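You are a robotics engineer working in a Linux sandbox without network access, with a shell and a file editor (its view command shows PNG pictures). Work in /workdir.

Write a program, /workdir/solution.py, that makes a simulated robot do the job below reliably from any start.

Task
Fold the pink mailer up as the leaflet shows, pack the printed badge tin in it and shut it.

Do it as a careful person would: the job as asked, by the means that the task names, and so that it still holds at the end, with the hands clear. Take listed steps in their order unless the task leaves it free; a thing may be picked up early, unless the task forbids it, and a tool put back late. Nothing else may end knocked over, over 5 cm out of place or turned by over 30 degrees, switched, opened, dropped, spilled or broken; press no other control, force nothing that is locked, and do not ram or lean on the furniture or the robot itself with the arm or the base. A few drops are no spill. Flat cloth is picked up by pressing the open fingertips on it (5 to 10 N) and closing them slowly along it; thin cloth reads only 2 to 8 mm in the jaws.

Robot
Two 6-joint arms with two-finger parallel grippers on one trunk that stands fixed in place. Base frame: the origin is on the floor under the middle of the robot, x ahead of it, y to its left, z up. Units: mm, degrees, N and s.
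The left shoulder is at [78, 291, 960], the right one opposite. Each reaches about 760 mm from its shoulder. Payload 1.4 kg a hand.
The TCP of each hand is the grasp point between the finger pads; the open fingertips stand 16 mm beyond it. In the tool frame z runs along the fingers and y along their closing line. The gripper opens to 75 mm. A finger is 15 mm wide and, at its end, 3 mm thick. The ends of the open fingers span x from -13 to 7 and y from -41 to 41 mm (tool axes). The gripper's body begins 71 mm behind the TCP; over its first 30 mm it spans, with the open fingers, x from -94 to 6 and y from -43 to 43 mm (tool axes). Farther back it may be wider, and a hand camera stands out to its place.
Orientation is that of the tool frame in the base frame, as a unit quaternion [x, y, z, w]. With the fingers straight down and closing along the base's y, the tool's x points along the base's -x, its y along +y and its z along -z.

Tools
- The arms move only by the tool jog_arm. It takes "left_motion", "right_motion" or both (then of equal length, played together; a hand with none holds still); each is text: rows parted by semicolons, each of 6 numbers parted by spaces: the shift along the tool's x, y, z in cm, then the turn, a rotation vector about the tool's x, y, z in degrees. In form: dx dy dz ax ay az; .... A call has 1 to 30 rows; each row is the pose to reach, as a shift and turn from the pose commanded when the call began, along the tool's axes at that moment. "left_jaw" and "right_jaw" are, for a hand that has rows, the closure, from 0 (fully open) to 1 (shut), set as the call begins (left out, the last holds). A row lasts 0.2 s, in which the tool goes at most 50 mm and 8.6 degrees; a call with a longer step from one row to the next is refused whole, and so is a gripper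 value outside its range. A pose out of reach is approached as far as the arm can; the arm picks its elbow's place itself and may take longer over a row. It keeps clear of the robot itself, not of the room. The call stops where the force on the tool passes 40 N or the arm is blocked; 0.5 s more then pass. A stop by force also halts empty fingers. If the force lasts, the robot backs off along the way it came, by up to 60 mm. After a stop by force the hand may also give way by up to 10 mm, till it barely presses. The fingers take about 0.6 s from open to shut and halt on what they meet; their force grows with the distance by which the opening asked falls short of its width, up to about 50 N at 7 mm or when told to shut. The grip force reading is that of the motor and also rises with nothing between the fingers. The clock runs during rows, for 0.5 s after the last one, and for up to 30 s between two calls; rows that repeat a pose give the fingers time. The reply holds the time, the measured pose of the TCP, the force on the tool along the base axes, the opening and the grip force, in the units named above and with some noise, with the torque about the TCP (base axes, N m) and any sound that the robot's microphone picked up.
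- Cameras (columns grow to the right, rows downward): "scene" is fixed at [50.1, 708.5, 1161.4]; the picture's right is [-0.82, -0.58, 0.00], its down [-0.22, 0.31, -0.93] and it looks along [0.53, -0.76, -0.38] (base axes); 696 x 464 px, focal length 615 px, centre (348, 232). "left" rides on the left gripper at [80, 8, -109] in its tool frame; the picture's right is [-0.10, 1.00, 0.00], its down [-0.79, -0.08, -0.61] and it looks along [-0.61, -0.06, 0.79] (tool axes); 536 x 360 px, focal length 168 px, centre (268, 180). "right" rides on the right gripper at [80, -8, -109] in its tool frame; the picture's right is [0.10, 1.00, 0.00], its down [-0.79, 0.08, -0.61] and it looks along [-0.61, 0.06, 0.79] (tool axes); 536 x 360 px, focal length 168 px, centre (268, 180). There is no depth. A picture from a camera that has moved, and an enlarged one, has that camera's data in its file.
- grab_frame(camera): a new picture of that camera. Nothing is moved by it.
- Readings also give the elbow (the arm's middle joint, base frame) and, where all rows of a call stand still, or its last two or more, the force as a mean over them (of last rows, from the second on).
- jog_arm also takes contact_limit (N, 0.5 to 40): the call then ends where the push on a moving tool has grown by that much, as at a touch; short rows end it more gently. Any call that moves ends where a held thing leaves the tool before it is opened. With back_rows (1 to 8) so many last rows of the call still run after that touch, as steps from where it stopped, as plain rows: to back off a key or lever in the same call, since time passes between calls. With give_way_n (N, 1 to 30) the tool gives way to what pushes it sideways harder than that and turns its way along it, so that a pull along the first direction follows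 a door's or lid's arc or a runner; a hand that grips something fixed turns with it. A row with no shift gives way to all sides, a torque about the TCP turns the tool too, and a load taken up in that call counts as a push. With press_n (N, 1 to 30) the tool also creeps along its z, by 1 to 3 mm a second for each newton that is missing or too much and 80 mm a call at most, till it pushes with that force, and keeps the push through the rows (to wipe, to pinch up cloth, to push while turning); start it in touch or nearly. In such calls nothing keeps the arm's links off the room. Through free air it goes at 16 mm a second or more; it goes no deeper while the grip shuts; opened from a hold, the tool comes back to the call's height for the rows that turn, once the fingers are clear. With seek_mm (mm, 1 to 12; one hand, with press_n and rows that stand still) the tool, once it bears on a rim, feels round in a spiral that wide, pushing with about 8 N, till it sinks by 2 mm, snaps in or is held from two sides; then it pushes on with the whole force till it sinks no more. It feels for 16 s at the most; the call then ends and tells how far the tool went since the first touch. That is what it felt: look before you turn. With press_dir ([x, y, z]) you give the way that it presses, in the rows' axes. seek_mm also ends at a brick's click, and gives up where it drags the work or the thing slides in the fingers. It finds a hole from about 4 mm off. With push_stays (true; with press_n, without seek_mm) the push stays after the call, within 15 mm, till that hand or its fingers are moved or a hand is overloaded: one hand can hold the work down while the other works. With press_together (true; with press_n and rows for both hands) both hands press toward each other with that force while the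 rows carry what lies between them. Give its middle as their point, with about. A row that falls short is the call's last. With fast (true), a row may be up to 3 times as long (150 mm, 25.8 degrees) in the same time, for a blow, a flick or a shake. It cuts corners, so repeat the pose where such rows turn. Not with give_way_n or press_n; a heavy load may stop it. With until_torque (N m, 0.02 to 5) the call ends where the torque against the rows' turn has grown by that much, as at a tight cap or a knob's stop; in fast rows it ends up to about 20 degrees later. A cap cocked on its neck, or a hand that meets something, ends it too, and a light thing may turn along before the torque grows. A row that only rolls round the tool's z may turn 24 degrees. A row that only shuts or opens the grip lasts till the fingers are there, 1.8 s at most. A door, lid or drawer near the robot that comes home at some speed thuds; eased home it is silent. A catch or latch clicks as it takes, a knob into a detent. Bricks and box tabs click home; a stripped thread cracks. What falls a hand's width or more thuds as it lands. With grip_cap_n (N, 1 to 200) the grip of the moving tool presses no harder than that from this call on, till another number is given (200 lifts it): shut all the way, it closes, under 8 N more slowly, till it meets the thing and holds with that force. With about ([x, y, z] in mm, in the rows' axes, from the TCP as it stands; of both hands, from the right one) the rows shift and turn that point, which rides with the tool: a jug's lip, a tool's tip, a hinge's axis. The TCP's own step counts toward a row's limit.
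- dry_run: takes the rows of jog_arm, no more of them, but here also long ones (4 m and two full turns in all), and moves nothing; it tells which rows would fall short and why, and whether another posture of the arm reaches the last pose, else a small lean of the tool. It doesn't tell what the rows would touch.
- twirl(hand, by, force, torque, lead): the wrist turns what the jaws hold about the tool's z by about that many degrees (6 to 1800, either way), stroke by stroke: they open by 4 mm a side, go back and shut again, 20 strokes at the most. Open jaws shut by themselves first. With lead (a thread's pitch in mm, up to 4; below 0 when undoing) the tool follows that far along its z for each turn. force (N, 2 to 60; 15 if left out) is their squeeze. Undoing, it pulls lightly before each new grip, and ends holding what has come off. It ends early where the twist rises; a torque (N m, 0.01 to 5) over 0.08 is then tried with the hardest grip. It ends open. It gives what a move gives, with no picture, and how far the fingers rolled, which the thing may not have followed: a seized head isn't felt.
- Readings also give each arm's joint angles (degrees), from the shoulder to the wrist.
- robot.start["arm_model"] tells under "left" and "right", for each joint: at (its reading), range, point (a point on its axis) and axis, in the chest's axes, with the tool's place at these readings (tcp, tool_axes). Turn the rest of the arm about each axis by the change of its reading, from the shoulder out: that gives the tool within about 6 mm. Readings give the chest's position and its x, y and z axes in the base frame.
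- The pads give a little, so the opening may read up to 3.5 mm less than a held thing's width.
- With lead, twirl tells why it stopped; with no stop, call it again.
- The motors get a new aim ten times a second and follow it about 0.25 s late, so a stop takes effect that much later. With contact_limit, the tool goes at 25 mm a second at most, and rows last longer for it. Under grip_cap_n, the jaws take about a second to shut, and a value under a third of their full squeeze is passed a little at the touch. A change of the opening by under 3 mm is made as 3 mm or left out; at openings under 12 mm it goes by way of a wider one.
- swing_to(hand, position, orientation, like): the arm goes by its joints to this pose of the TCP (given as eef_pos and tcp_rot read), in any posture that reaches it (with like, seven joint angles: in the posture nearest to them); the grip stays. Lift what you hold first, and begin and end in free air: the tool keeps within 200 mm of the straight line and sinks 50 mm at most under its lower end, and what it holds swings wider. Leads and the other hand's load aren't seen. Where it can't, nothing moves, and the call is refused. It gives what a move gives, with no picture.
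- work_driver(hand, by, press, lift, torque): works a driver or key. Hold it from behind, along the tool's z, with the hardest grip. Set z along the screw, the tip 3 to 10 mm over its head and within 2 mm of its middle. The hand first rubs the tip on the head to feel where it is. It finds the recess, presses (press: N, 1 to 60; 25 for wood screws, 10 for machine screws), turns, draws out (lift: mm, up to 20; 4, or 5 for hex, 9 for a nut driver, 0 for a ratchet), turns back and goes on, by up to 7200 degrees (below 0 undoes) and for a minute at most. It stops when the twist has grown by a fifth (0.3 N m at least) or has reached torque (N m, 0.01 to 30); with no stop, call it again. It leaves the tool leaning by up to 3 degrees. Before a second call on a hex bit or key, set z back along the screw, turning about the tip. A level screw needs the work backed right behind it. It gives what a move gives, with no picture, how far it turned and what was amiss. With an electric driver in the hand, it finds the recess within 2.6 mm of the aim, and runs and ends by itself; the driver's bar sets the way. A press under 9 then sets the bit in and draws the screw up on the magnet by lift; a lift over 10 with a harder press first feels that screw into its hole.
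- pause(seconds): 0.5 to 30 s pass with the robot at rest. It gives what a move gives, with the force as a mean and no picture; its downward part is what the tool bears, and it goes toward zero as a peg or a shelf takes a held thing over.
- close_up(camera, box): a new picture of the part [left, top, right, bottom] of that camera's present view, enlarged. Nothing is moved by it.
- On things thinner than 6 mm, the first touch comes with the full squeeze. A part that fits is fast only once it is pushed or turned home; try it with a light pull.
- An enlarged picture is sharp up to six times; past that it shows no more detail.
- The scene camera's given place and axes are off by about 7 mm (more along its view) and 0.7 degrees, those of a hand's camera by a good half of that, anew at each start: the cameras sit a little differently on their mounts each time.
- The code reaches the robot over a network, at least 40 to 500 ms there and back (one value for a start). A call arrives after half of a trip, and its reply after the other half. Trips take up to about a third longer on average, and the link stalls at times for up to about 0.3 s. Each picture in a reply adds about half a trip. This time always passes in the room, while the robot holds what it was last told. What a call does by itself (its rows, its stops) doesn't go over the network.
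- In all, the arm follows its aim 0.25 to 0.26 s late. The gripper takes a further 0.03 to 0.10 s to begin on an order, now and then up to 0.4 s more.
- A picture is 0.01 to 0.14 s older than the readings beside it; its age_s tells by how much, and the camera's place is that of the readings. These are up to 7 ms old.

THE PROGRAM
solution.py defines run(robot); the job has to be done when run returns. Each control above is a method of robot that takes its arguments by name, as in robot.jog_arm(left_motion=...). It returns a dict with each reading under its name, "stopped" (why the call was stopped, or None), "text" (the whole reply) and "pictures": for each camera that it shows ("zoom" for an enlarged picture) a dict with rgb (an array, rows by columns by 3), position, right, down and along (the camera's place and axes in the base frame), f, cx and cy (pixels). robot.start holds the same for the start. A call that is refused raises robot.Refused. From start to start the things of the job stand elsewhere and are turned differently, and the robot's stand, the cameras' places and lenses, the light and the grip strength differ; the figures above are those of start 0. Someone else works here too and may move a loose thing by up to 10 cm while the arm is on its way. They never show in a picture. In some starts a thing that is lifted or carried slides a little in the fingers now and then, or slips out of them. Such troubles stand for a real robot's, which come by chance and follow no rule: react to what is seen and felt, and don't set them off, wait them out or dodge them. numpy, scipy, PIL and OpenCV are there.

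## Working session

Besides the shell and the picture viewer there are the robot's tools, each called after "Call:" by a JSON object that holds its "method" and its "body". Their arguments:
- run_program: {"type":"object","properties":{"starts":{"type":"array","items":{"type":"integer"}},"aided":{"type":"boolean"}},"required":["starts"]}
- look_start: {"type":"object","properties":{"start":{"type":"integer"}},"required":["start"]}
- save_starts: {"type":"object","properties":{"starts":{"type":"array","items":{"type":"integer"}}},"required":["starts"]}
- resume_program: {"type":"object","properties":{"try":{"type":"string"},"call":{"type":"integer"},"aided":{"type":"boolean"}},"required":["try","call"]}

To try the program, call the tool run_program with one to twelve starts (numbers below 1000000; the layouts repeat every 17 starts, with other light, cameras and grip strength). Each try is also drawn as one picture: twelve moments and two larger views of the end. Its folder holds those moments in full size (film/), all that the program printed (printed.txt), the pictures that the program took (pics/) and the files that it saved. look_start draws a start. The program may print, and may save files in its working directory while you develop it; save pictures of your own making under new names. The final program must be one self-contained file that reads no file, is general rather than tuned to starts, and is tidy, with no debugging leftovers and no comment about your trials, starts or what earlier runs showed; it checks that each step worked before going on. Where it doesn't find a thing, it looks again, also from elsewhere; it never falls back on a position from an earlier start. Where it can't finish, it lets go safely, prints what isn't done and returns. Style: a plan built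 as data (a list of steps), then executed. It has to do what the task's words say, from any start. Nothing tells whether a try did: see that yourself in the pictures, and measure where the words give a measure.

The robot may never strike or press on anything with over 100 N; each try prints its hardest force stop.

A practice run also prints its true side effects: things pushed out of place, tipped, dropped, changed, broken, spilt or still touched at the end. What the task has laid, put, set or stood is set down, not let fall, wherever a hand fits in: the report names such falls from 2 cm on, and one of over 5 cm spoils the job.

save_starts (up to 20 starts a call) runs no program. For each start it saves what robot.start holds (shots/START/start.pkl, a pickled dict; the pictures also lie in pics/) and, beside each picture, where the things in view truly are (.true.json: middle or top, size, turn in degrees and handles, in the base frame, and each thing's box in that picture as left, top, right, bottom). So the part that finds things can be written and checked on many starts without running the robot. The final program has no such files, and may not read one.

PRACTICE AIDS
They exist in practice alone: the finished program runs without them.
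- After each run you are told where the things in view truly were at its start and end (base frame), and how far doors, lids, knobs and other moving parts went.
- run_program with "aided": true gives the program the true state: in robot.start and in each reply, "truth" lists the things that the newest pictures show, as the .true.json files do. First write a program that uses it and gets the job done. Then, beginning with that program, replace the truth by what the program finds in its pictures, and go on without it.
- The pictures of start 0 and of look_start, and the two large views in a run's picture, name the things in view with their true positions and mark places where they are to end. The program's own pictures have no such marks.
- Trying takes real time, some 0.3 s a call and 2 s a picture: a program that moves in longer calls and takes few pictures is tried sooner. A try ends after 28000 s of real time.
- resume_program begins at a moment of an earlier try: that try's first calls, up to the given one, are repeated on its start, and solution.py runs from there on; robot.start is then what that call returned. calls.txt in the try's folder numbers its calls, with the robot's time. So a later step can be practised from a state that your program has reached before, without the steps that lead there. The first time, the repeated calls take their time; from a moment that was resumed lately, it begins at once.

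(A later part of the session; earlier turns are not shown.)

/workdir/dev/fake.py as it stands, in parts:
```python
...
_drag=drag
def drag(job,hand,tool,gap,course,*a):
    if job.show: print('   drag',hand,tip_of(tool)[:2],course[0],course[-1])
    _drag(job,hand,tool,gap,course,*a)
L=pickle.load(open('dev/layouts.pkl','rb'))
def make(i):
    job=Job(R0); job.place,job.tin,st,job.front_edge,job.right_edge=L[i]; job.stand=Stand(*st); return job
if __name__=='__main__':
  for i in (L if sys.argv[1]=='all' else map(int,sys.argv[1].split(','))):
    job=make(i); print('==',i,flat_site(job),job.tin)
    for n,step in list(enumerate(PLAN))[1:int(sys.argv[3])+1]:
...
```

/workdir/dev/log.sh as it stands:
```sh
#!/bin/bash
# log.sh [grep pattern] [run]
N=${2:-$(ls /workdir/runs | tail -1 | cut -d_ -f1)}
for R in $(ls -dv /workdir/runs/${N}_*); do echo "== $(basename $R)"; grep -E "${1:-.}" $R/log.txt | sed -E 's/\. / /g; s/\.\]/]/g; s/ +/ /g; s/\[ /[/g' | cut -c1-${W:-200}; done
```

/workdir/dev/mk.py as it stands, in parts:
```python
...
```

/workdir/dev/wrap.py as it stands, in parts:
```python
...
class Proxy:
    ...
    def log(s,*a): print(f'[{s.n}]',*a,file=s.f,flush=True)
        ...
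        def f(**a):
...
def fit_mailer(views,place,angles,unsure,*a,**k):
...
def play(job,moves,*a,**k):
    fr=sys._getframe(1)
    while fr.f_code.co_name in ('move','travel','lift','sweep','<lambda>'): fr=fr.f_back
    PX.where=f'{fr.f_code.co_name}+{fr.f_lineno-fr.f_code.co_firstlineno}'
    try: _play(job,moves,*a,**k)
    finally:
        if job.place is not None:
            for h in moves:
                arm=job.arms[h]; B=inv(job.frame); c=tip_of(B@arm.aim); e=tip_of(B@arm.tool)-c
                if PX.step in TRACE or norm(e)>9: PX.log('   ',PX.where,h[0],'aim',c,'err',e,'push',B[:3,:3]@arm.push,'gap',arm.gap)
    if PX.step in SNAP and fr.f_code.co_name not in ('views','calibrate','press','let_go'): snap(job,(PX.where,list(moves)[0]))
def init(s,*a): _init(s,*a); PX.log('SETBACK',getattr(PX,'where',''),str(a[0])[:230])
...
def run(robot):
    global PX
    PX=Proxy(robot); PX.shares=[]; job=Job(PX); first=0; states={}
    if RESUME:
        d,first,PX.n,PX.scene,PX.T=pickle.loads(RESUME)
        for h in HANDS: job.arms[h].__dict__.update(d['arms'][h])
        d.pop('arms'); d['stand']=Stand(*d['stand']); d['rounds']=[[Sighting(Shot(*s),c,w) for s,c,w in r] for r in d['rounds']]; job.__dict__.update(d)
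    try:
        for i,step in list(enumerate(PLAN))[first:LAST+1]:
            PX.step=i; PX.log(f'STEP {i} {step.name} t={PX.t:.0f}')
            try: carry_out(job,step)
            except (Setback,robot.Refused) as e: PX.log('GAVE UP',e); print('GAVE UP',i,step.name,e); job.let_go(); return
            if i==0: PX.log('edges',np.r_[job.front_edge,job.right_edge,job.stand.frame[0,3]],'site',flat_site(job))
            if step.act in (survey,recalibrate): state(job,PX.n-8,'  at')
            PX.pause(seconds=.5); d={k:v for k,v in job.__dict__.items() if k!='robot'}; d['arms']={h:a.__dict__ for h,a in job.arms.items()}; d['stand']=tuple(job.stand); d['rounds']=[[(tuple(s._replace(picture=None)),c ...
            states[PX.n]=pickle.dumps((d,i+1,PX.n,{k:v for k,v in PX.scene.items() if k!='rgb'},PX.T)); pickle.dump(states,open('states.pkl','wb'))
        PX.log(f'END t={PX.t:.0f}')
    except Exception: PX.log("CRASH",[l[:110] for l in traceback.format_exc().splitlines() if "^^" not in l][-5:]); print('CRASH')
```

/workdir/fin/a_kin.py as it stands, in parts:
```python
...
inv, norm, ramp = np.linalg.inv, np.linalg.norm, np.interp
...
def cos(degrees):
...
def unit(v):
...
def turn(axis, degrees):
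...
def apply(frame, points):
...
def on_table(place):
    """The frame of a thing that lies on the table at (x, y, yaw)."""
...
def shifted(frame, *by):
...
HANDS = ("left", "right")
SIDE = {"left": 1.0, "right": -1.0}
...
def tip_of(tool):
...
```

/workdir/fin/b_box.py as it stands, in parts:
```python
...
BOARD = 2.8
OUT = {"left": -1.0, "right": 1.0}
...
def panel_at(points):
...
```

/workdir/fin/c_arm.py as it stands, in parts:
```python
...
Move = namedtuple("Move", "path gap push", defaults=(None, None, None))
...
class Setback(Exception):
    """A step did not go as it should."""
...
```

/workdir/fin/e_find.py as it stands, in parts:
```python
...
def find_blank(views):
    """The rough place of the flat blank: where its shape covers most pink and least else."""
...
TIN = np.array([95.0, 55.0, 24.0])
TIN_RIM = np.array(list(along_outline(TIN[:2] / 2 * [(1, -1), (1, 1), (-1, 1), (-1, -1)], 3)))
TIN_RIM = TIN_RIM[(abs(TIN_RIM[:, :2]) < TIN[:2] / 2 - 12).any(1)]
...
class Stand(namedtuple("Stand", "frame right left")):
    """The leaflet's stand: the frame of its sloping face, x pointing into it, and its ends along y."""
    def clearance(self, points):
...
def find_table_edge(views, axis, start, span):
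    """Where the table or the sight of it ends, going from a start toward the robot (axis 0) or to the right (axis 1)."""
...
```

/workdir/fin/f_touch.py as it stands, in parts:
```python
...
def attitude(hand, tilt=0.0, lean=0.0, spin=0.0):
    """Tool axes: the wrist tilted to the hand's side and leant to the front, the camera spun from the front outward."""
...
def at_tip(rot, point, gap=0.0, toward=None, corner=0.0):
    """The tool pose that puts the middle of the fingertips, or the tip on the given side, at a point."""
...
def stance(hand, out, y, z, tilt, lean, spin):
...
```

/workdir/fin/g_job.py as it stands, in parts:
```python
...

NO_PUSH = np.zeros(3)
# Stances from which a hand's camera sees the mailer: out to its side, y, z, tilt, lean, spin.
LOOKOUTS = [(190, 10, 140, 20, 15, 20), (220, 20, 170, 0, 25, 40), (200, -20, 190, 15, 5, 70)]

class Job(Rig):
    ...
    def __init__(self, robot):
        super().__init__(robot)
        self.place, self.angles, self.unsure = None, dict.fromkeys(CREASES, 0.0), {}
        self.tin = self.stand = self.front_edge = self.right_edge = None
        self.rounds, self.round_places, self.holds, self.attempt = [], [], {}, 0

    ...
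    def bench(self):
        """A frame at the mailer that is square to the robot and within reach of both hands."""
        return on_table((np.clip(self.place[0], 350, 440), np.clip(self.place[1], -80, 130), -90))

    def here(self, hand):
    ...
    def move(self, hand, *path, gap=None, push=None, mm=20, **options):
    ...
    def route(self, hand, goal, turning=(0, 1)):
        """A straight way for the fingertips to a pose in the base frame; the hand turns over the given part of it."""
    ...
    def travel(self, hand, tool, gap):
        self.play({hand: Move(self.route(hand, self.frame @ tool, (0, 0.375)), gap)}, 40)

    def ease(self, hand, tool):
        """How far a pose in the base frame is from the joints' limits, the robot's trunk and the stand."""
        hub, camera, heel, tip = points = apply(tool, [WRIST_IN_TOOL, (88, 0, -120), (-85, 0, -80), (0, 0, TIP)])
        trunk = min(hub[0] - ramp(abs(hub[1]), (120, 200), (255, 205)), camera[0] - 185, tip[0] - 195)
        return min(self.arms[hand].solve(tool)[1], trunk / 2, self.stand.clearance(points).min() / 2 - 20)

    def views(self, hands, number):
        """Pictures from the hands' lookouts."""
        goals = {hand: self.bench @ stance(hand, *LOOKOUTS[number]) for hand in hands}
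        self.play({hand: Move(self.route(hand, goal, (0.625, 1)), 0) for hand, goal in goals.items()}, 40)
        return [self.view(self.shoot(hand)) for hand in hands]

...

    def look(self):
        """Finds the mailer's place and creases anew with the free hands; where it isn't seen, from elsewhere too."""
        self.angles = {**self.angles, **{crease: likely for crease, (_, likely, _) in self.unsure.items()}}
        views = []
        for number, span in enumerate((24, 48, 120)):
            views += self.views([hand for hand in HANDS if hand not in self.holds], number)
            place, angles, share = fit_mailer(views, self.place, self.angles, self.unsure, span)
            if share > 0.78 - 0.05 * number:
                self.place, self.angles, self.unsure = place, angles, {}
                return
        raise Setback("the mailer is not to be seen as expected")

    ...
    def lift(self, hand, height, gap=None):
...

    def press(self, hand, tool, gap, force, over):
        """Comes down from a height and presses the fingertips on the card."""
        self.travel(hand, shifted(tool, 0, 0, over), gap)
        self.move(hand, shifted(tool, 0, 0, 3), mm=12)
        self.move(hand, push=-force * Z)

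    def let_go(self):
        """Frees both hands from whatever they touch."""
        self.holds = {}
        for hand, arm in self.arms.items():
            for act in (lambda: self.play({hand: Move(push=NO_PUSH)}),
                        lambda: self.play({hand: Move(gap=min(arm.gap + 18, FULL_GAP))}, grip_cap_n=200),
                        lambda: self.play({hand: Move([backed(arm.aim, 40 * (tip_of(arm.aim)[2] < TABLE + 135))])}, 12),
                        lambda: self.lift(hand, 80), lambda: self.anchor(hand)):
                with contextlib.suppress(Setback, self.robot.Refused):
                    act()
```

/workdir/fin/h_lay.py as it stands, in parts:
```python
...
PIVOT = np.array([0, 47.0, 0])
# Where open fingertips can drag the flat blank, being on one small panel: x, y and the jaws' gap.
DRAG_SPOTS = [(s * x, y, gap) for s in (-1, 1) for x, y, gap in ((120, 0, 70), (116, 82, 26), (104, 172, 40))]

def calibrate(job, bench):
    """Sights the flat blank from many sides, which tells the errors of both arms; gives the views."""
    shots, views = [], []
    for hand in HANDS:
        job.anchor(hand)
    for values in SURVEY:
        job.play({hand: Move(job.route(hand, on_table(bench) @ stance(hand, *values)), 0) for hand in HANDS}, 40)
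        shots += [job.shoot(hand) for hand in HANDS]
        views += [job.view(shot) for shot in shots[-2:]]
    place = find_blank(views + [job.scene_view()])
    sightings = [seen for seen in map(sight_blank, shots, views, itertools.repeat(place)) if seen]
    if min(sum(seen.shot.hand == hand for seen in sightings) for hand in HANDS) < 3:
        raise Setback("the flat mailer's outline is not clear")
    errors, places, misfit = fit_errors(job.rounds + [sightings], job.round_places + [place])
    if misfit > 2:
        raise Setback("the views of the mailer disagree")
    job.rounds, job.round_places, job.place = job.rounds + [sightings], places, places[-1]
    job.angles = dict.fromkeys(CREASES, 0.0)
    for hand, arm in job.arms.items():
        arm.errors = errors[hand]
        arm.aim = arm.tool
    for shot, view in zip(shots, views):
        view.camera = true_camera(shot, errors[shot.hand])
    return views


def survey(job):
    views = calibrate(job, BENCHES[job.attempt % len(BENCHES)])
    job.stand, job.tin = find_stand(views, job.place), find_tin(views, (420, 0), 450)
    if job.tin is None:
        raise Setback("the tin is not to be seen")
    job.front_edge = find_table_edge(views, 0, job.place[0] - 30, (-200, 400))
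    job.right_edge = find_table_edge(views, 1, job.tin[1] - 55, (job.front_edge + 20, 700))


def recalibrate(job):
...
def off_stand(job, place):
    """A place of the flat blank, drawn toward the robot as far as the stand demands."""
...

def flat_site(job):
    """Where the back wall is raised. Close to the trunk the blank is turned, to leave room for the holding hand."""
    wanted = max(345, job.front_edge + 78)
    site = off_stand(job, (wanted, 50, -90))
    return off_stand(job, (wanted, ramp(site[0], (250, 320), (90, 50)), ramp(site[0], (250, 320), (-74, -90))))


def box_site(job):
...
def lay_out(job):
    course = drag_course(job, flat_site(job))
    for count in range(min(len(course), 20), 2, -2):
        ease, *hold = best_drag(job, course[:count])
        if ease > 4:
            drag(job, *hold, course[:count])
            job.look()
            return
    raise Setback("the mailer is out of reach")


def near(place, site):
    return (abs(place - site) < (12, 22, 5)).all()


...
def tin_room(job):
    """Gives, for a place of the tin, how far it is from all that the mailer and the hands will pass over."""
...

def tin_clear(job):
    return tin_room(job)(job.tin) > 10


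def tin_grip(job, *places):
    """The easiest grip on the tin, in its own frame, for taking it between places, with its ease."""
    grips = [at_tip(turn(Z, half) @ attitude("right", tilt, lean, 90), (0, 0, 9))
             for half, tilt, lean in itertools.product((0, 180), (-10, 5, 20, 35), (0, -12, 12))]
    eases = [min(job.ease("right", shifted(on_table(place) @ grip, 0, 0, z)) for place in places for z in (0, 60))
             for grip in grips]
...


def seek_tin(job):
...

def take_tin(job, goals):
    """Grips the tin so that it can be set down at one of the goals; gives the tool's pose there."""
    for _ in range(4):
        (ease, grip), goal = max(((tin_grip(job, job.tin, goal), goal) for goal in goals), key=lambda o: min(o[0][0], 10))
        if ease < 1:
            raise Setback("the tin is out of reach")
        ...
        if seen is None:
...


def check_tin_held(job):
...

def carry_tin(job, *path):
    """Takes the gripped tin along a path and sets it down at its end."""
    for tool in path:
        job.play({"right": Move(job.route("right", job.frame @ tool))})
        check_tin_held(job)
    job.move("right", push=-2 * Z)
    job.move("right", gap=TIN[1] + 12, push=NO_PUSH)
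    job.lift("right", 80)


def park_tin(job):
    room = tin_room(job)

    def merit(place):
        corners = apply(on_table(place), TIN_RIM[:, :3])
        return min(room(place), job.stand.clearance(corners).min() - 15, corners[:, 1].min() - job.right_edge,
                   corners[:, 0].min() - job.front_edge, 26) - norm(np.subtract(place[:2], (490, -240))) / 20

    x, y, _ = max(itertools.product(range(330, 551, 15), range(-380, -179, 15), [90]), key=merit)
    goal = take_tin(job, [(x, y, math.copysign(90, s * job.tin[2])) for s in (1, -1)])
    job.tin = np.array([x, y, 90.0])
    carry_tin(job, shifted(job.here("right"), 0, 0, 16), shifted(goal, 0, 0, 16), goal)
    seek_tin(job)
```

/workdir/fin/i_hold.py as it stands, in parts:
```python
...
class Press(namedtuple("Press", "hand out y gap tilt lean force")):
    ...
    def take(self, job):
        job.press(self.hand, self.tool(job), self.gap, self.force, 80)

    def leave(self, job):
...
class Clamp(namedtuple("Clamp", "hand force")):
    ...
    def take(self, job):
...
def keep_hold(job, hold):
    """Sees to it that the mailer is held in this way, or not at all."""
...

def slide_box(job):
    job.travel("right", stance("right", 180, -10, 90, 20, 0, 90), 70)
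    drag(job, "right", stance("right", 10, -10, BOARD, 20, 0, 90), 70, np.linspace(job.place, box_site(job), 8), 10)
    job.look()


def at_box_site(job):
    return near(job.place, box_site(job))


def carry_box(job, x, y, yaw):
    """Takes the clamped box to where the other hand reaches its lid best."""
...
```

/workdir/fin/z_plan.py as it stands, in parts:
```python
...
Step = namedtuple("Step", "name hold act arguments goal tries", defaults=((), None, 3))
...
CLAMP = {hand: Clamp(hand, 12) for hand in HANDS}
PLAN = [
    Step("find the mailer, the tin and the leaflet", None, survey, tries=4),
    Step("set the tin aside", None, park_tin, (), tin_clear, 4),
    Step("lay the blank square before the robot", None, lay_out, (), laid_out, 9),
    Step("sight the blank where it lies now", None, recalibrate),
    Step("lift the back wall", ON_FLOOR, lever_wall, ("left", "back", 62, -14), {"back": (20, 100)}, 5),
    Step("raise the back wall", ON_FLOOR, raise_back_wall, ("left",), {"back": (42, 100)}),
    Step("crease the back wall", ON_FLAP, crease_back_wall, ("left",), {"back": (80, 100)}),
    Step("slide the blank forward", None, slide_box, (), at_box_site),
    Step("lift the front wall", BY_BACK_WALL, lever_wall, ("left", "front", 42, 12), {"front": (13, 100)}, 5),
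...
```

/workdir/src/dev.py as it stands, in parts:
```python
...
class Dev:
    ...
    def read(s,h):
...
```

Call:
{"method": "run_program", "body": {"starts": [2,11], "aided": true}}

```text
start 2: the program ran to its end; ended at 316 s after 177 calls; force stops 0; side effects: shop mailer is still touched; picture: runs/050_start2/film.png
truly, at the start (base frame, mm): pink mailer middle [308.0, 65.0, 741.0], turned 16.0 degrees; printed badge tin middle [326.0, -163.0, 752.0], turned 158.0 degrees; pink mailer inside top [306.0, 69.0, 743.0], turned 16.0 degrees; pink mailer right back ear middle [395.0, 176.0, 741.0], turned to 0.0 degrees (shut 90.0, open 0.0); pink mailer back wall middle [285.0, 145.0, 741.0], turned to -0.0 degrees (shut 90.0, open 0.0); pink mailer right lid wing middle [359.0, 252.0, 741.0], turned to 0.0 degrees (shut 90.0, open 0.0); pink mailer right outer wall middle [423.0, 99.0, 741.0], turned to -0.0 degrees (shut 90.0, open 0.0); pink mailer right wall top middle [452.0, 107.0, 741.0], turned to 0.0 degrees (shut 90.0, open 0.0); pink mailer lid middle [262.0, 223.0, 741.0], turned to -0.0 degrees (shut 90.0, open 0.0); pink mailer right inner wall middle [480.0, 115.0, 741.0], turned to 0.0 degrees (shut 90.0, open 0.0); pink mailer right front ear middle [440.0, 19.0, 741.0], turned to -0.0 degrees (shut 90.0, open 0.0); pink mailer front wall middle [331.0, -14.0, 741.0], turned to 0.0 degrees (shut 90.0, open 0.0); pink mailer tuck flap middle [240.0, 298.0, 741.0], turned to -0.0 degrees (shut 90.0, open 0.0); pink mailer left back ear middle [175.0, 112.0, 741.0], turned to 0.0 degrees (shut 90.0, open 0.0); pink mailer left lid wing middle [164.0, 196.0, 741.0], turned to 0.0 degrees (shut 90.0, open 0.0);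 pink mailer left outer wall middle [192.0, 32.0, 741.0], turned to -0.0 degrees (shut 90.0, open 0.0)
truly, at the end (base frame, mm): pink mailer middle [321.0, 50.0, 741.0], turned -86.0 degrees; printed badge tin middle [313.0, -203.0, 752.0], turned 159.0 degrees; pink mailer inside top [325.0, 51.0, 743.0], turned -86.0 degrees; pink mailer right outer wall middle [330.0, -69.0, 742.0], turned to 0.0 degrees (shut 90.0, open 0.0); pink mailer right front ear middle [248.0, -70.0, 742.0], turned to 0.3 degrees (shut 90.0, open 0.0); pink mailer right wall top middle [332.0, -99.0, 742.0], turned to 0.3 degrees (shut 90.0, open 0.0); pink mailer front wall middle [238.0, 44.0, 742.0], turned to 0.0 degrees (shut 90.0, open 0.0); pink mailer right inner wall middle [335.0, -128.0, 742.0], turned to 0.2 degrees (shut 90.0, open 0.0); pink mailer right back ear middle [409.0, -58.0, 753.0], turned to 0.0 degrees (shut 90.0, open 0.0); pink mailer back wall middle [401.0, 57.0, 753.0], turned to 25.9 degrees (shut 90.0, open 0.0); pink mailer left back ear middle [386.0, 167.0, 764.0], turned to 30.6 degrees (shut 90.0, open 0.0); pink mailer left inner wall middle [307.0, 229.0, 742.0], turned to -0.0 degrees (shut 90.0, open 0.0); pink mailer left wall top middle [309.0, 200.0, 742.0], turned to 0.0 degrees (shut 90.0, open 0.0); pink mailer left lid wing middle [467.0, 163.0, 789.0], turned to 0.0 degrees (shut 90.0, open 0.0); pink mailer left outer wall middle [311.0, 170.0, 742.0], turned to -0.0 degrees (shut 90.0, open 0.0); pink mailer right lid wing middle [483.0, -38.0, 789.0], turned to 0.0 degrees (shut 90.0, open 0.0)
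truly, parts that move: pink mailer right back ear turns from 90 (shut) to 0 (open) degrees: 0 at the start, 0 to 0 on the way, 0 at the end; pink mailer back wall turns from 90 (shut) to 0 (open) degrees: -0 at the start, -0 to 61.5 on the way, 25.9 at the end; pink mailer right lid wing turns from 90 (shut) to 0 (open) degrees: 0 at the start, 0 to 0 on the way, 0 at the end; pink mailer right outer wall turns from 90 (shut) to 0 (open) degrees: -0 at the start, -0 to -0 on the way, 0 at the end; pink mailer right wall top turns from 90 (shut) to 0 (open) degrees: 0 at the start, 0 to 0.3 on the way, 0.3 at the end; pink mailer lid turns from 90 (shut) to 0 (open) degrees: -0 at the start, -0 to -0 on the way, 0 at the end; pink mailer right inner wall turns from 90 (shut) to 0 (open) degrees: 0 at the start, 0 to 0.2 on the way, 0.2 at the end; pink mailer right front ear turns from 90 (shut) to 0 (open) degrees: -0 at the start, -0 to 0.3 on the way, 0.3 at the end
CRASH

start 11: the program ran to its end; ended at 169 s after 95 calls; force stops 0; side effects: none; picture: runs/050_start11/film.png
truly, at the start (base frame, mm): pink mailer middle [480.0, 286.0, 741.0], turned 61.0 degrees; printed badge tin middle [523.0, -117.0, 752.0], turned -58.0 degrees; pink mailer inside top [477.0, 288.0, 743.0], turned 61.0 degrees; pink mailer tuck flap middle [268.0, 403.0, 741.0], turned to -0.0 degrees (shut 90.0, open 0.0); pink mailer right lid wing middle [384.0, 455.0, 741.0], turned to 0.0 degrees (shut 90.0, open 0.0); pink mailer lid middle [336.0, 366.0, 741.0], turned to -0.0 degrees (shut 90.0, open 0.0); pink mailer right back ear middle [464.0, 426.0, 741.0], turned to 0.0 degrees (shut 90.0, open 0.0); small yellow t-shirt middle [447.0, 858.0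, 775.0], its own corners (two of the hem, then the upper outer ends) [[369.0, 851.0, 745.0], [441.0, 861.0, 745.0], [498.0, 757.0, 745.0], [393.0, 933.0, 745.0]], the middle of its top edge [532.0, 834.0, 749.0], 21% lying open; pink mailer back wall middle [407.0, 326.0, 741.0], turned to -0.0 degrees (shut 90.0, open 0.0); pink mailer left lid wing middle [286.0, 278.0, 741.0], turned to 0.0 degrees (shut 90.0, open 0.0); pink mailer right wall top middle [553.0, 417.0, 741.0], turned to 0.0 degrees (shut 90.0, open 0.0); pink mailer right inner wall middle [567.0, 443.0, 741.0], turned to 0.0 degrees (shut 90.0, open 0.0); pink mailer right outer wall middle [538.0, 391.0, 741.0], turned to -0.0 degrees (shut 90.0, open 0.0); shirt tote middle [552.0, 845.0, 770.0], turned -90.0 degrees; pink mailer left back ear middle [353.0, 225.0, 741.0], turned to 0.0 degrees (shut 90.0, open 0.0)
truly, at the end (base frame, mm): pink mailer middle [499.0, 100.0, 742.0], turned -10.0 degrees; printed badge tin middle [535.0, -243.0, 752.0], turned -90.0 degrees; pink mailer inside top [499.0, 103.0, 743.0], turned -10.0 degrees; pink mailer left lid wing middle [429.0, 281.0, 742.0], turned to 0.1 degrees (shut 90.0, open 0.0); pink mailer left back ear middle [401.0, 201.0, 741.0], turned to -0.0 degrees (shut 90.0, open 0.0); pink mailer left inner wall middle [322.0, 132.0, 742.0], turned to -0.0 degrees (shut 90.0, open 0.0); pink mailer left wall top middle [351.0, 127.0, 742.0], turned to 0.0 degrees (shut 90.0, open 0.0); pink mailer left outer wall middle [381.0, 121.0, 742.0], turned to 0.0 degrees (shut 90.0, open 0.0); pink mailer lid middle [528.0, 261.0, 742.0], turned to 0.0 degrees (shut 90.0, open 0.0); pink mailer back wall middle [514.0, 181.0, 741.0], turned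 to -0.0 degrees (shut 90.0, open 0.0); pink mailer left front ear middle [371.0, 40.0, 742.0], turned to 0.0 degrees (shut 90.0, open 0.0); pink mailer tuck flap middle [542.0, 338.0, 742.0], turned to 0.0 degrees (shut 90.0, open 0.0); pink mailer front wall middle [484.0, 18.0, 742.0], turned to -0.0 degrees (shut 90.0, open 0.0); pink mailer right lid wing middle [628.0, 244.0, 742.0], turned to 0.0 degrees (shut 90.0, open 0.0); pink mailer right front ear middle [597.0, -2.0, 742.0], turned to 0.0 degrees (shut 90.0, open 0.0); pink mailer right back ear middle [626.0, 159.0, 742.0], turned to 0.1 degrees (shut 90.0, open 0.0)
truly, parts that move: pink mailer tuck flap turns from 90 (shut) to 0 (open) degrees: -0 at the start, -0 to -0 on the way, 0 at the end; pink mailer right lid wing turns from 90 (shut) to 0 (open) degrees: 0 at the start, 0 to 0 on the way, 0 at the end; pink mailer lid turns from 90 (shut) to 0 (open) degrees: -0 at the start, -0 to -0 on the way, 0 at the end; pink mailer right back ear turns from 90 (shut) to 0 (open) degrees: 0 at the start, 0 to 0.1 on the way, 0.1 at the end; pink mailer back wall turns from 90 (shut) to 0 (open) degrees: -0 at the start, -0 to -0 on the way, -0 at the end; pink mailer left lid wing turns from 90 (shut) to 0 (open) degrees: 0 at the start, 0 to 0.1 on the way, 0.1 at the end; pink mailer right wall top turns from 90 (shut) to 0 (open) degrees: 0 at the start, 0 to 0 on the way, 0 at the end; pink mailer right inner wall turns from 90 (shut) to 0 (open) degrees: 0 at the start, 0 to 0 on the way, 0 at the end
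GAVE UP 2 lay the blank square before the robot the mailer is not to be seen as expected
```

```bash
cd /workdir && dev/log.sh
```

```text
== 050_start2
[0] STEP 0 find the mailer, the tin and the leaflet t=0
[21] calib [12] misfit 0.75
[21] tin [322 -163 -21] ([326.0, -163.0, 752.0], 158.0)
[21] edges [132 -419 598] site [325 50 -90]
[21] at [303 64 16] err [-5 -1 0] 
[22] STEP 1 set the tin aside t=30
[24] tin [322 -163 -21] ([326.0, -163.0, 752.0], 158.0)
[28] SETBACK carry_tin+3 stopped in row 4 (right hand): the held thing left the tool; the commanded pose is now the measured one
[41] look[(0.93)] [303 64 16] err [-4 -1 0] 
[42] STEP 2 lay the blank square before the robot t=60
[57] look[(0.18), (0.22), (0.9)] [286 25 -28] err [-5 -0 0] 
[72] look[(0.2), (0.2), (0.91)] [286 3 -54] err [-5 -0 0] 
[87] look[(0.15), (0.28), (0.93)] [290 27 -67] err [-5 -0 0] 
[96] look[(0.95)] [301 44 -78] err [-5 0 -0] 
[105] look[(0.96)] [306 48 -81] err [-5 -0 -0] 
[114] look[(0.95)] [311 51 -83] err [-5 -0 0] 
[123] look[(0.96)] [313 50 -84] err [-5 -0 -0] 
[132] look[(0.94)] [315 49 -85] err [-5 -1 0] 
[133] STEP 3 sight the blank where it lies now t=240
[154] calib [12, 12] misfit 0.94
[154] at [316 49 -85] err [-4 -1 0] li=0
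[155] STEP 4 lift the back wall t=267
[158] press+4 r aim [65 -20 6] err [4 -7 -5] push [0 0 -24] gap 60.5
[162] peel_ear+11 l aim [-92 79 51] err [-11 2 -10] push [3 0 -6] gap 40.5
[166] look[(0.93)] [317 50 -85] err [-4 0 0] lbe=21
[176] look[(0.89)] [316 50 -85] err [-4 -0 0] back=26 lbe=32
[177] CRASH ['Traceback (most recent call last):', ' File "solution.py", line 1767, in run', " states[PX.n]=pickle.dumps((d,i+1,PX.n,{k:v for k,v in PX.scene.items() if k!='rgb'},PX.T)); pickle.dump(s
== 050_start11
[0] STEP 0 find the mailer, the tin and the leaflet t=0
[21] calib [11] misfit 0.75
[21] tin [525 -117 -58] ([523.0, -117.0, 752.0], -58.0)
[21] edges [289 -346 685] site [367 50 -90]
[21] at [484 285 61] err [4 -1 -0] 
[22] STEP 1 set the tin aside t=33
[24] tin [526 -117 -58] ([523.0, -117.0, 752.0], -58.0)
[34] tin [538 -245 -90] ([535.0, -243.0, 752.0], -90.0)
[35] STEP 2 lay the blank square before the robot t=61
[40] drag+5 l aim [22 -79 6] err [-2 7 -5] push [-2 -2 -8] gap 40.3
[41] drag+6 l aim [22 -79 6] err [-2 8 -6] push [0 0 -8] gap 40.0
[51] look[(0.26), (0.23), (0.9)] [483 124 10] err [4 -0 -0] 
[66] SETBACK views+3 the mailer is not to be seen as expected
[66] look[(0.14), (0.14), (0.25)] [383 59 -69] err [-116 -41 -59] 
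[85] SETBACK views+3 the mailer is not to be seen as expected
[85] look[(0.14), (0.13), (0.25)] [383 59 -69] err [-116 -41 -59] 
[85] GAVE UP the mailer is not to be seen as expected
```

```bash
cd /workdir && python3 - <<'EOF'
p='/workdir/fin/h_lay.py'; s=open(p).read()
old=s[s.index("# Where open fingertips can drag"):s.index("def calibrate")]
s=s.replace(old,'''# The stances that come nearest to the trunk while the back wall is raised.
CRAMPED = [("left", 105, 45, 35, -33, 48, 0), ("left", 25, 10, 15, 30, 0, 0), ("right", 65, -20, 3, 42, 0, 90)]


''')
old=s[s.index("def flat_site"):s.index("def near(")]
new='''def choose_flat_site(job):
    """Where the back wall is to be raised: the floor on the table, and room for both hands."""
    def merit(site):
        ease = min(job.ease(values[0], on_table(site) @ stance(*values)) for values in CRAMPED)
        return min(ease, 6) - abs(site[1] - 50) / 40 - abs(site[2] + 90) / 5

    x = max(345, job.front_edge + 78)
    return max((off_stand(job, (x, y, yaw)) for y in range(-10, 271, 20) for yaw in range(-105, -74, 5)), key=merit)


def drag_course(job):
    """Places of the flat blank on its way to its site, clear of the stand: first as it shifts, then as it turns."""
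    first, last = (np.r_[apply(on_table(place), PIVOT)[:2], place[2]] for place in (job.place, job.flat_site))
    middle = np.r_[last[:2], first[2]]
    return [[off_stand(job, place - turn(Z, place[2]) @ PIVOT)
             for place in np.linspace(a, b, int(norm((b - a) / (15, 15, 5))) + 2)[1:]]
            for a, b in ((first, middle), (middle, last))]


def drag(job, spots, course, force=8):
    """Presses a fingertip of one hand or both on spots of the card and takes it over the table through these places."""
    paths = {}
    for hand, spot in spots.items():
        tips = [apply(on_table(place), spot + (BOARD + 3) * Z) for place in [job.place, *course]]
        rots = [turn(Z, -90) @ attitude(hand, tilt, lean, 90) for tilt in (28, 42) for lean in (0, -10, 10, 20)]
        rot = max(rots, key=lambda rot: min(12, *(job.ease(hand, at_tip(rot, tip)) for tip in tips)))
        paths[hand] = [at_tip(rot, tip) for tip in tips]
    job.play({hand: Move(job.route(hand, shifted(path[0], 0, 0, 40), EARLY), 0) for hand, path in paths.items()}, 40)
    job.play({hand: Move(path[:1] * 3, push=[NO_PUSH, -force * Z]) for hand, path in paths.items()}, 12)
    job.play({hand: Move(path[1:], push=force * (0.45 * unit(np.diff(path, axis=0)[:, :3, 3]) - Z))
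              for hand, path in paths.items()}, 10)
    job.place = course[-1]
    job.play({hand: Move([path[-1], path[-1], shifted(path[-1], 0, 0, 40)], push=[-force * Z, NO_PUSH])
              for hand, path in paths.items()}, 14)


def turning_spot(hand, yaw):
    """A spot well on the card, as far to a hand's side of the pivot as can be when the blank is turned so."""
    spots = [PIVOT + radius * turn(Z, -yaw) @ Y * SIDE[hand] for radius in range(130, 60, -5)]
    patch = np.mgrid[-10:11:2, -10:11:2, 0:1].reshape(3, -1).T
    return next(spot for spot in spots if (panel_at(spot + patch) >= 0).all())


def lay_out(job):
    shift, swing = drag_course(job)
    if norm(shift[-1] - job.place) > 45:
        drag(job, {"left" if job.place[1] + shift[-1][1] > 0 else "right": 0.75 * PIVOT}, shift)
    else:
        swing = swing[:math.ceil(len(swing) / math.ceil(len(swing) / 13))]
        drag(job, {hand: turning_spot(hand, (job.place[2] + swing[-1][2]) / 2) for hand in HANDS}, shift + swing)
    job.look()


'''
s=s.replace(old,new).replace("flat_site(job))","job.flat_site)")
s=s.replace("    job.right_edge = find_table_edge(views, 1, job.tin[1] - 55, (job.front_edge + 20, 700))\n","""    job.right_edge = find_table_edge(views, 1, job.tin[1] - 55, (job.front_edge + 20, 700))
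    job.flat_site, job.box_site = choose_flat_site(job), np.array([max(400, job.front_edge + 115), 40, -90])
""")
s=s.replace("for place in drag_course(job, job.flat_site)]","for place in sum(drag_course(job), [])]").replace("box_site(job)","job.box_site")
old=s[s.index("def tin_clear"):s.index("def tin_grip")]
s=s.replace(old,"")
old=s[s.index("def carry_tin"):]
new='''def carry_tin(job, *path):
    """Takes the gripped tin along a path and sets it down at its end."""
    arm = job.arms["right"]
    grip = inv(arm.aim) @ on_table(job.tin)
    try:
        for tool in path:
            job.play({"right": Move(job.route("right", job.frame @ tool))})
            check_tin_held(job)
    finally:
        tin = arm.tool @ grip
        job.tin = np.r_[tin[:2, 3], math.degrees(math.atan2(tin[1, 0], tin[0, 0]))]
    job.move("right", push=-2 * Z)
    job.move("right", gap=TIN[1] + 12, push=NO_PUSH)
    job.lift("right", 80)


def park_tin(job):
    room = tin_room(job)

    def merit(place):
        corners = apply(on_table(place), TIN_RIM[:, :3])
        return min(room(place), job.stand.clearance(corners).min() - 15, corners[:, 1].min() - job.right_edge,
                   corners[:, 0].min() - job.front_edge, 30) - norm(np.subtract(place[:2], (470, -250))) / 20

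    if job.attempt:
        seek_tin(job)
    if room(job.tin) < 15:
        x, y, _ = max(itertools.product(range(330, 551, 15), range(-380, -179, 15), [90]), key=merit)
        goal = take_tin(job, (x, y, 90))
        carry_tin(job, shifted(job.here("right"), 0, 0, 14), shifted(goal, 0, 0, 14), goal)
        seek_tin(job)
    if room(job.tin) < 5:
        raise Setback("the tin is still in the way")


'''
s=s.replace(old,new)
s=s.replace('''def take_tin(job, goals):
    """Grips the tin so that it can be set down at one of the goals; gives the tool's pose there."""
    for _ in range(4):
''','''def take_tin(job, place):
    """Grips the tin so that it can be set down at a place, either way round; gives the tool's pose there."""
    for _ in range(4):
        goals = sorted((np.add(place, half * Z) for half in (0, 180)), key=lambda goal: -cos(goal[2] - job.tin[2]))
''')
open(p,'w').write(s)
p='/workdir/fin/i_hold.py'; s=open(p).read()
old=s[s.index("def slide_box"):s.index("def carry_box")]
s=s.replace(old,'''def slide_box(job):
    drag(job, {hand: OUT[hand] * 132 * X for hand in HANDS}, np.linspace(job.place, job.box_site, 8)[1:])
    job.look()


def at_box_site(job):
    return near(job.place, job.box_site)


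''')
s=s.replace('''        job.press(self.hand, self.tool(job), self.gap, self.force, 80)
''','''        job.travel(self.hand, shifted(self.tool(job), 0, 0, 80), self.gap)
        job.move(self.hand, shifted(self.tool(job), 0, 0, 3), mm=12)
        job.move(self.hand, push=-self.force * Z)
''')
open(p,'w').write(s)
p='/workdir/fin/g_job.py'; s=open(p).read()
old=s[s.index("    def press(self"):s.index("    def let_go")]
s=s.replace(old,"").replace("(0, 0.375)","EARLY").replace("(0.625, 1)","LATE").replace("NO_PUSH = np.zeros(3)\n","NO_PUSH = np.zeros(3)\nEARLY, LATE = (0, 0.375), (0.625, 1)\n")
s=s.replace("self.tin = self.stand = self.front_edge = self.right_edge = None","self.tin = self.stand = self.front_edge = self.right_edge = self.flat_site = self.box_site = None")
s=s.replace("np.clip(self.place[0], 350, 440), np.clip(self.place[1], -80, 130)","np.clip(self.place[0], 335, 430), np.clip(self.place[1], -280, 280)")
s=s.replace('''            place, angles, share = fit_mailer(views, self.place, self.angles, self.unsure, span)
''','''            if number and self.angles["back"] < 10:
                self.place, span = find_blank(views), 24
            place, angles, share = fit_mailer(views, self.place, self.angles, self.unsure, span)
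''')
open(p,'w').write(s)
p='/workdir/dev/wrap.py'; s=open(p).read()
s=s.replace("flat_site(job))","job.flat_site)").replace("d['stand']=tuple(job.stand);","d['stand']=tuple(job.stand); d['holds']={h:tuple(v) for h,v in job.holds.items()};").replace("d.pop('arms');","d.pop('arms'); d['holds']={h:(Press if len(v)>3 else Clamp)(*v) for h,v in d['holds'].items()};").replace("'press','let_go'","'take','leave','let_go'").replace("norm(e)>9","norm(e)>11")
open(p,'w').write(s)
p='/workdir/dev/fake.py'; s=open(p).read()
s=s.replace("def drag(job,hand,tool,gap,course,*a):","def drag(job,spots,course,*a):").replace("hand,tip_of(tool)[:2],course[0]","*[v[:2] for v in spots.values()],job.place").replace("_drag(job,hand,tool,gap,course,*a)","_drag(job,spots,course,*a)").replace("job.stand=Stand(*st);","job.stand=Stand(*st); job.flat_site, job.box_site = choose_flat_site(job), np.array([max(400, job.front_edge + 115), 40, -90]);").replace("i,flat_site(job)","i,job.flat_site")
open(p,'w').write(s)
EOF
cat > dev/f.sh <<'EOF'
#!/bin/bash
cd /workdir; python3 dev/fake.py "$@" 2>&1 | sed -E 's/\. / /g; s/\.\]/]/g; s/ +/ /g; s/\[ /[/g' | cut -c1-150 | grep -v "fing/fing | $\|pinch+4\|lever_wall+12 l 2 |"
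EOF
chmod +x dev/f.sh; dev/f.sh all 1 7 | grep -v " drag \[" | tr '\n' ' ' | sed 's/==/\n==/g'
```

```text
Traceback (most recent call last):  File "/workdir/dev/fake.py", line 3, in <module>  exec(''.join(open(f).read() for f in sorted(glob.glob('fin/[a-z]_*.py'))))  ~~~~^^^^^^^^^^^^^^^^^^^^^^^^^^^^^^^^^^^^^^^^^^^^^^^^^^^^^^^^^^^^^^^^^^^^^^  File "<string>", line 1621, in <module> NameError: name 'tin_clear' is not defined 
```

```bash
cd /workdir && sed -i 's/park_tin, (), tin_clear, 4)/park_tin, tries=5)/' fin/z_plan.py && dev/f.sh all 1 7 | grep -v " drag \[" | tr '\n' ' ' | sed 's/==/\n==/g'
```

```text
== 0 [367 50 -90] [502 -181 51]  tin [465 -290 90] 
== 1 [330 50 -90] [356 -15 -26]  tin [540 -245 -90] 
== 2 [328 50 -90] [322 -163 -21]  tin [465 -290 -90] 
== 3 [366 50 -90] [504 -158 76]  tin [465 -290 90] 
== 4 [282 270 -90] [357 -169 -4]  tin [465 -290 -90]  drag+8 l 28 jm=-0q5 |   drag+9 l 6 jm=-0q5 |   drag+10 l 28 jm=-2q5 |   views+3 l 20 jm=2q5 |   drag+8 l 20 jm=0q5 |   drag+9 l 7 jm=4q5 |   drag+10 l 13 jm=4q5 |   views+3 l 20 jm=-1q5 |   take+1 r 39 arms=13rail/fing |   take+2 r 8 arms=17rail/rail |   lever_wall+10 l 17 jm=-6q3 |   lever_wall+11 l 5 jm=6q3 |   push_back_wall+16 l 20 jm=-37q3 |   push_back_wall+17 l 11 jm=-28q3 |   push_back_wall+18 l 32 jm=-5q3 |   push_back_wall+19 l 20 jm=-5q3 |   push_back_wall+20 l 9 jm=-32q3 |   views+3 l 20 jm=-39q3 |   push_back_wall+16 l 20 jm=-48q3 |   push_back_wall+17 l 13 jm=-41q3 |   push_back_wall+18 l 46 jm=-9q3 |   push_back_wall+19 l 19 jm=-6q3 |   push_back_wall+20 l 12 jm=-38q3 |   views+3 l 15 jm=-43q3 |   drag+8 l 20 jm=-6q5 | left wing:rail=5@18-19  drag+9 l 7 jm=-4q5 |   drag+10 l 28 jm=-2q5 |  
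== 5 [328 50 -90] [411 -37 -76]  tin [540 -245 -90]  push_back_wall+20 l 12 jm=6q3 |   views+3 l 20 jm=4q3 |  
== 6 [368 50 -90] [486 -181 -65]  tin [465 -290 -90]  lever_wall+10 l 17 jm=1q3 |   lever_wall+11 l 5 jm=4q3 |   push_back_wall+16 l 25 jm=2q3 |   push_back_wall+17 l 11 jm=4q4 |   push_back_wall+20 l 9 jm=1q3 |   views+3 l 25 jm=4q3 |   push_back_wall+16 l 25 jm=-10q3 |   push_back_wall+17 l 13 jm=-6q3 |   push_back_wall+20 l 12 jm=-3q3 |   views+3 l 20 jm=-2q3 |  
== 7 [345 50 -90] [435 -211 -63]  tin [465 -290 -90] 
== 8 [345 50 -90] [408 -211 65]  tin [465 -290 90] 
== 9 [365 50 -90] [509 -40 -32]  tin [540 -245 -90] 
== 11 [367 50 -90] [526 -116 -58]  tin [540 -245 -90] 
== 12 [345 50 -90] [446 -114 -42]  tin [465 -290 -90] 
```

```bash
cd /workdir && python3 - <<'EOF'
p='/workdir/fin/h_lay.py'; s=open(p).read()
old=s[s.index("# The stances that come nearest"):s.index("def calibrate")]
s=s.replace(old,'''# The stances that come nearest to the trunk and the joints' limits while the back wall is raised.
CRAMPED = [("left", 105, 45, 35, -33, 48, 0), ("left", 90, 90, 60, -33, -14, 0), ("left", 25, 10, 15, 30, 0, 0),
           ("left", 150, 140, 110, 62, 0, 0), ("right", 65, -20, 3, 42, 0, 90)]


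''')
s=s.replace("return min(ease, 6) - abs(site[1] - 50) / 40 - abs(site[2] + 90) / 5","return min(ease, 14) - abs(site[1] - 50) / 30 - abs(site[2] + 87) / 3").replace("for y in range(-10, 271, 20) for yaw in range(-105, -74, 5)","for y in range(10, 311, 20) for yaw in range(-99, -62, 4)")
open(p,'w').write(s)
EOF
dev/f.sh 1,2,4,5,6,7 1 7 | grep -v " drag \[" | tr '\n' ' ' | sed 's/==/\n==/g'
```

```text
== 1 [338 170 -79] [356 -15 -26]  tin [540 -245 -90]  push_back_wall+16 l 20 jm=-3q3 |   push_back_wall+17 l 13 jm=0q3 |   push_back_wall+20 l 12 jm=-3q3 |   views+3 l 15 jm=-5q3 |  
== 2 [323 150 -83] [322 -163 -21]  tin [465 -290 -90]  push_back_wall+16 l 20 jm=-2q3 |   push_back_wall+17 l 13 jm=1q3 |   push_back_wall+20 l 12 jm=-2q3 |   views+3 l 15 jm=-5q3 |  
== 4 [303 250 -63] [357 -169 -4]  tin [465 -290 -90]  drag+8 l 28 jm=-1q5 |   drag+9 l 7 jm=-1q5 |   drag+10 l 17 jm=-1q5 |   views+3 l 20 jm=2q5 |   drag+8 l 20 jm=-1q5 |   drag+9 l 6 jm=-1q5 |   drag+10 l 21 jm=-1q5 |   views+3 l 20 jm=-0q5 |   take+1 r 38 arms=-12rail/rail |   take+2 r 8 arms=-14rail/rail |   peel_ear+8 l 26 arms=15rail/arm |   lever_wall+14 l 19 jm=3q2 trunk=-52cam |   lever_wall+15 l 7 jm=3q2 trunk=-52cam |   lever_wall+17 l 6 trunk=-38cam |   views+3 l 17 trunk=-34cam |   push_back_wall+18 l 32 trunk=-0cam |   push_back_wall+19 l 20 trunk=-0cam |   push_back_wall+16 l 16 jm=-3q3 |   push_back_wall+17 l 13 jm=-0q3 |   push_back_wall+20 l 12 jm=-3q3 trunk=-9cam |   views+3 l 15 jm=-6q3 trunk=-5cam |   drag+8 l 20 jm=-3q5 | left wing:fing=-5@9-15 left wing:tip=5@10-10 tuck:rail=-3@12-15 lid:rail=6@15-15 left wing:rail=-5@15-19  drag+9 l 7 jm=-2q5 |   drag+10 l 28 jm=0q5 |  
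== 5 [341 150 -83] [411 -37 -76]  tin [540 -245 -90]  push_back_wall+16 l 20 jm=-5q3 |   push_back_wall+17 l 13 jm=-2q3 |   push_back_wall+20 l 12 jm=-4q3 |   views+3 l 15 jm=-6q3 |  
== 6 [368 210 -71] [486 -181 -65]  tin [465 -290 -90]  drag+8 l 20 jm=6q5 |   take+1 r 32 arms=16rail/fing |   take+2 r 8 arms=20rail/fing |   push_back_wall+16 l 20 jm=-5q3 |   push_back_wall+17 l 13 jm=-1q3 |   push_back_wall+20 l 12 jm=-3q3 |   views+3 l 15 jm=-7q3 |   drag+8 l 20 | left wing:rail=2@16-19 
== 7 [345 190 -75] [435 -211 -63]  tin [465 -290 -90]  push_back_wall+16 l 20 jm=-3q3 |   push_back_wall+17 l 13 jm=0q3 |   push_back_wall+20 l 12 jm=-3q3 |   views+3 l 15 jm=-6q3 |   drag+8 l 20 | left wing:rail=3@16-19 
```

```bash
cd /workdir && python3 - <<'EOF'
p='/workdir/fin/h_lay.py'; s=open(p).read()
old=s[s.index("# The stances that come nearest"):s.index("def calibrate")]
s=s.replace(old,"\n\n")
old=s[s.index("def choose_flat_site"):s.index("def drag_course")]
s=s.replace(old,'''def choose_flat_site(job):
    """Where the back wall is to be raised: the floor on the table, and room for both hands."""
    poses = Rehearsal(job, BACK_WALL_STEPS).poses[::2]

    def cost(site):
        return abs(site[1] - 40) / 20 + abs(site[2] + 87) / 3

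    x, best = max(345, job.front_edge + 78), (-math.inf, None)
    for site in sorted((off_stand(job, (x, y, yaw)) for y in range(20, 321, 20) for yaw in range(-99, -62, 4)), key=cost):
        if 8 - cost(site) < best[0]:
            break
        ease = min(8, *(job.ease(hand, on_table(site) @ tool) for hand, tool in poses))
        best = max(best, (ease - cost(site), site), key=lambda option: option[0])
    return best[1]


''')
open(p,'w').write(s)
p='/workdir/fin/i_hold.py'; s=open(p).read()
s=s.replace("def slide_box",'''class Rehearsal(Job):
    """Goes through steps without the robot, and notes the poses in the mailer's frame that they take."""

    def __init__(self, job, plan):
        super().__init__(job.robot)
        self.place, self.poses = np.array([400, 0, -90]), []
        for step in plan:
            keep_hold(self, step.hold)
            step.act(self, *step.arguments)

    def play(self, moves, mm=20, **options):
        for hand, move in moves.items():
            for self.arms[hand].aim in move.path or []:
                self.poses.append((hand, self.here(hand)))

    def travel(self, hand, tool, gap):
        self.move(hand, tool, tool)

    def look(self):
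        self.angles = self.likely_angles()


def slide_box''')
open(p,'w').write(s)
p='/workdir/fin/g_job.py'; s=open(p).read()
s=s.replace('''        self.angles = {**self.angles, **{crease: likely for crease, (_, likely, _) in self.unsure.items()}}
        views = []
''','''        self.angles, views = self.likely_angles(), []
''').replace("    def look(self):",'''    def likely_angles(self):
        return {**self.angles, **{crease: likely for crease, (_, likely, _) in self.unsure.items()}}

    def look(self):''').replace("(255, 205)), camera[0] - 185, tip[0] - 195)","(245, 195)), camera[0] - 180, tip[0] - 190)")
open(p,'w').write(s)
p='/workdir/fin/z_plan.py'; s=open(p).read()
old=s[s.index('    Step("lift the back wall"'):s.index('    Step("slide the')]
s=s.replace(old,"    *BACK_WALL_STEPS,\n").replace("PLAN = [\n","BACK_WALL_STEPS = [\n"+old+"]\nPLAN = [\n")
open(p,'w').write(s)
EOF
time dev/f.sh 1,2,4,5,6,7 1 7 | grep -v " drag \[" | tr '\n' ' ' | sed 's/==/\n==/g'
```

```text
== 1 [328 40 -87] [356 -15 -26]  tin [540 -245 -90] 
== 2 [329 40 -87] [322 -163 -21]  tin [465 -290 -90] 
== 4 [257 140 -91] [357 -169 -4]  tin [465 -290 -90]  take+1 r 30 trunk=-21hub |   take+2 r 8 trunk=-21hub |   lever_wall+14 l 19 jm=4q2 trunk=-18cam |   lever_wall+15 l 7 jm=4q2 trunk=-18cam |   views+3 l 20 jm=5q3 |   leave+1 r 10 trunk=-21hub |   views+3 r 25 trunk=-17hub |   take+1 r 20 trunk=-3hub |   take+2 r 8 trunk=-3hub |   push_back_wall+16 l 20 jm=-5q3 |   push_back_wall+17 l 13 jm=-1q3 |   push_back_wall+18 l 46 trunk=-4cam |   push_back_wall+19 l 19 trunk=-4cam |   push_back_wall+20 l 12 jm=-3q3 |   views+3 l 15 jm=-9q3 |   leave+1 r 10 trunk=-3hub |   drag+8 r 20 | right wing:rail=5@17-19 
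== 5 [326 40 -87] [411 -37 -76]  tin [540 -245 -90] 
== 6 [368 40 -87] [486 -181 -65]  tin [465 -290 -90] 
== 7 [345 40 -87] [435 -211 -63]  tin [465 -290 -90] 
real	0m24.550s
user	0m24.678s
sys	0m0.053s
```

```bash
cd /workdir
dev/mk.py && python3 dev/mock.py
```

```text
[319] CRASH ['  File "solution", line 1696, in carry_out', '  File "solution", line 1478, in pack_tin', '  File "solution", line 1073, in take_tin', '  File "solution", line 1073, in <lambda>', 'IndexError: index 2 is out of bounds for axis 0 with size 2']
CRASH
mock ok t=701 calls=319
```

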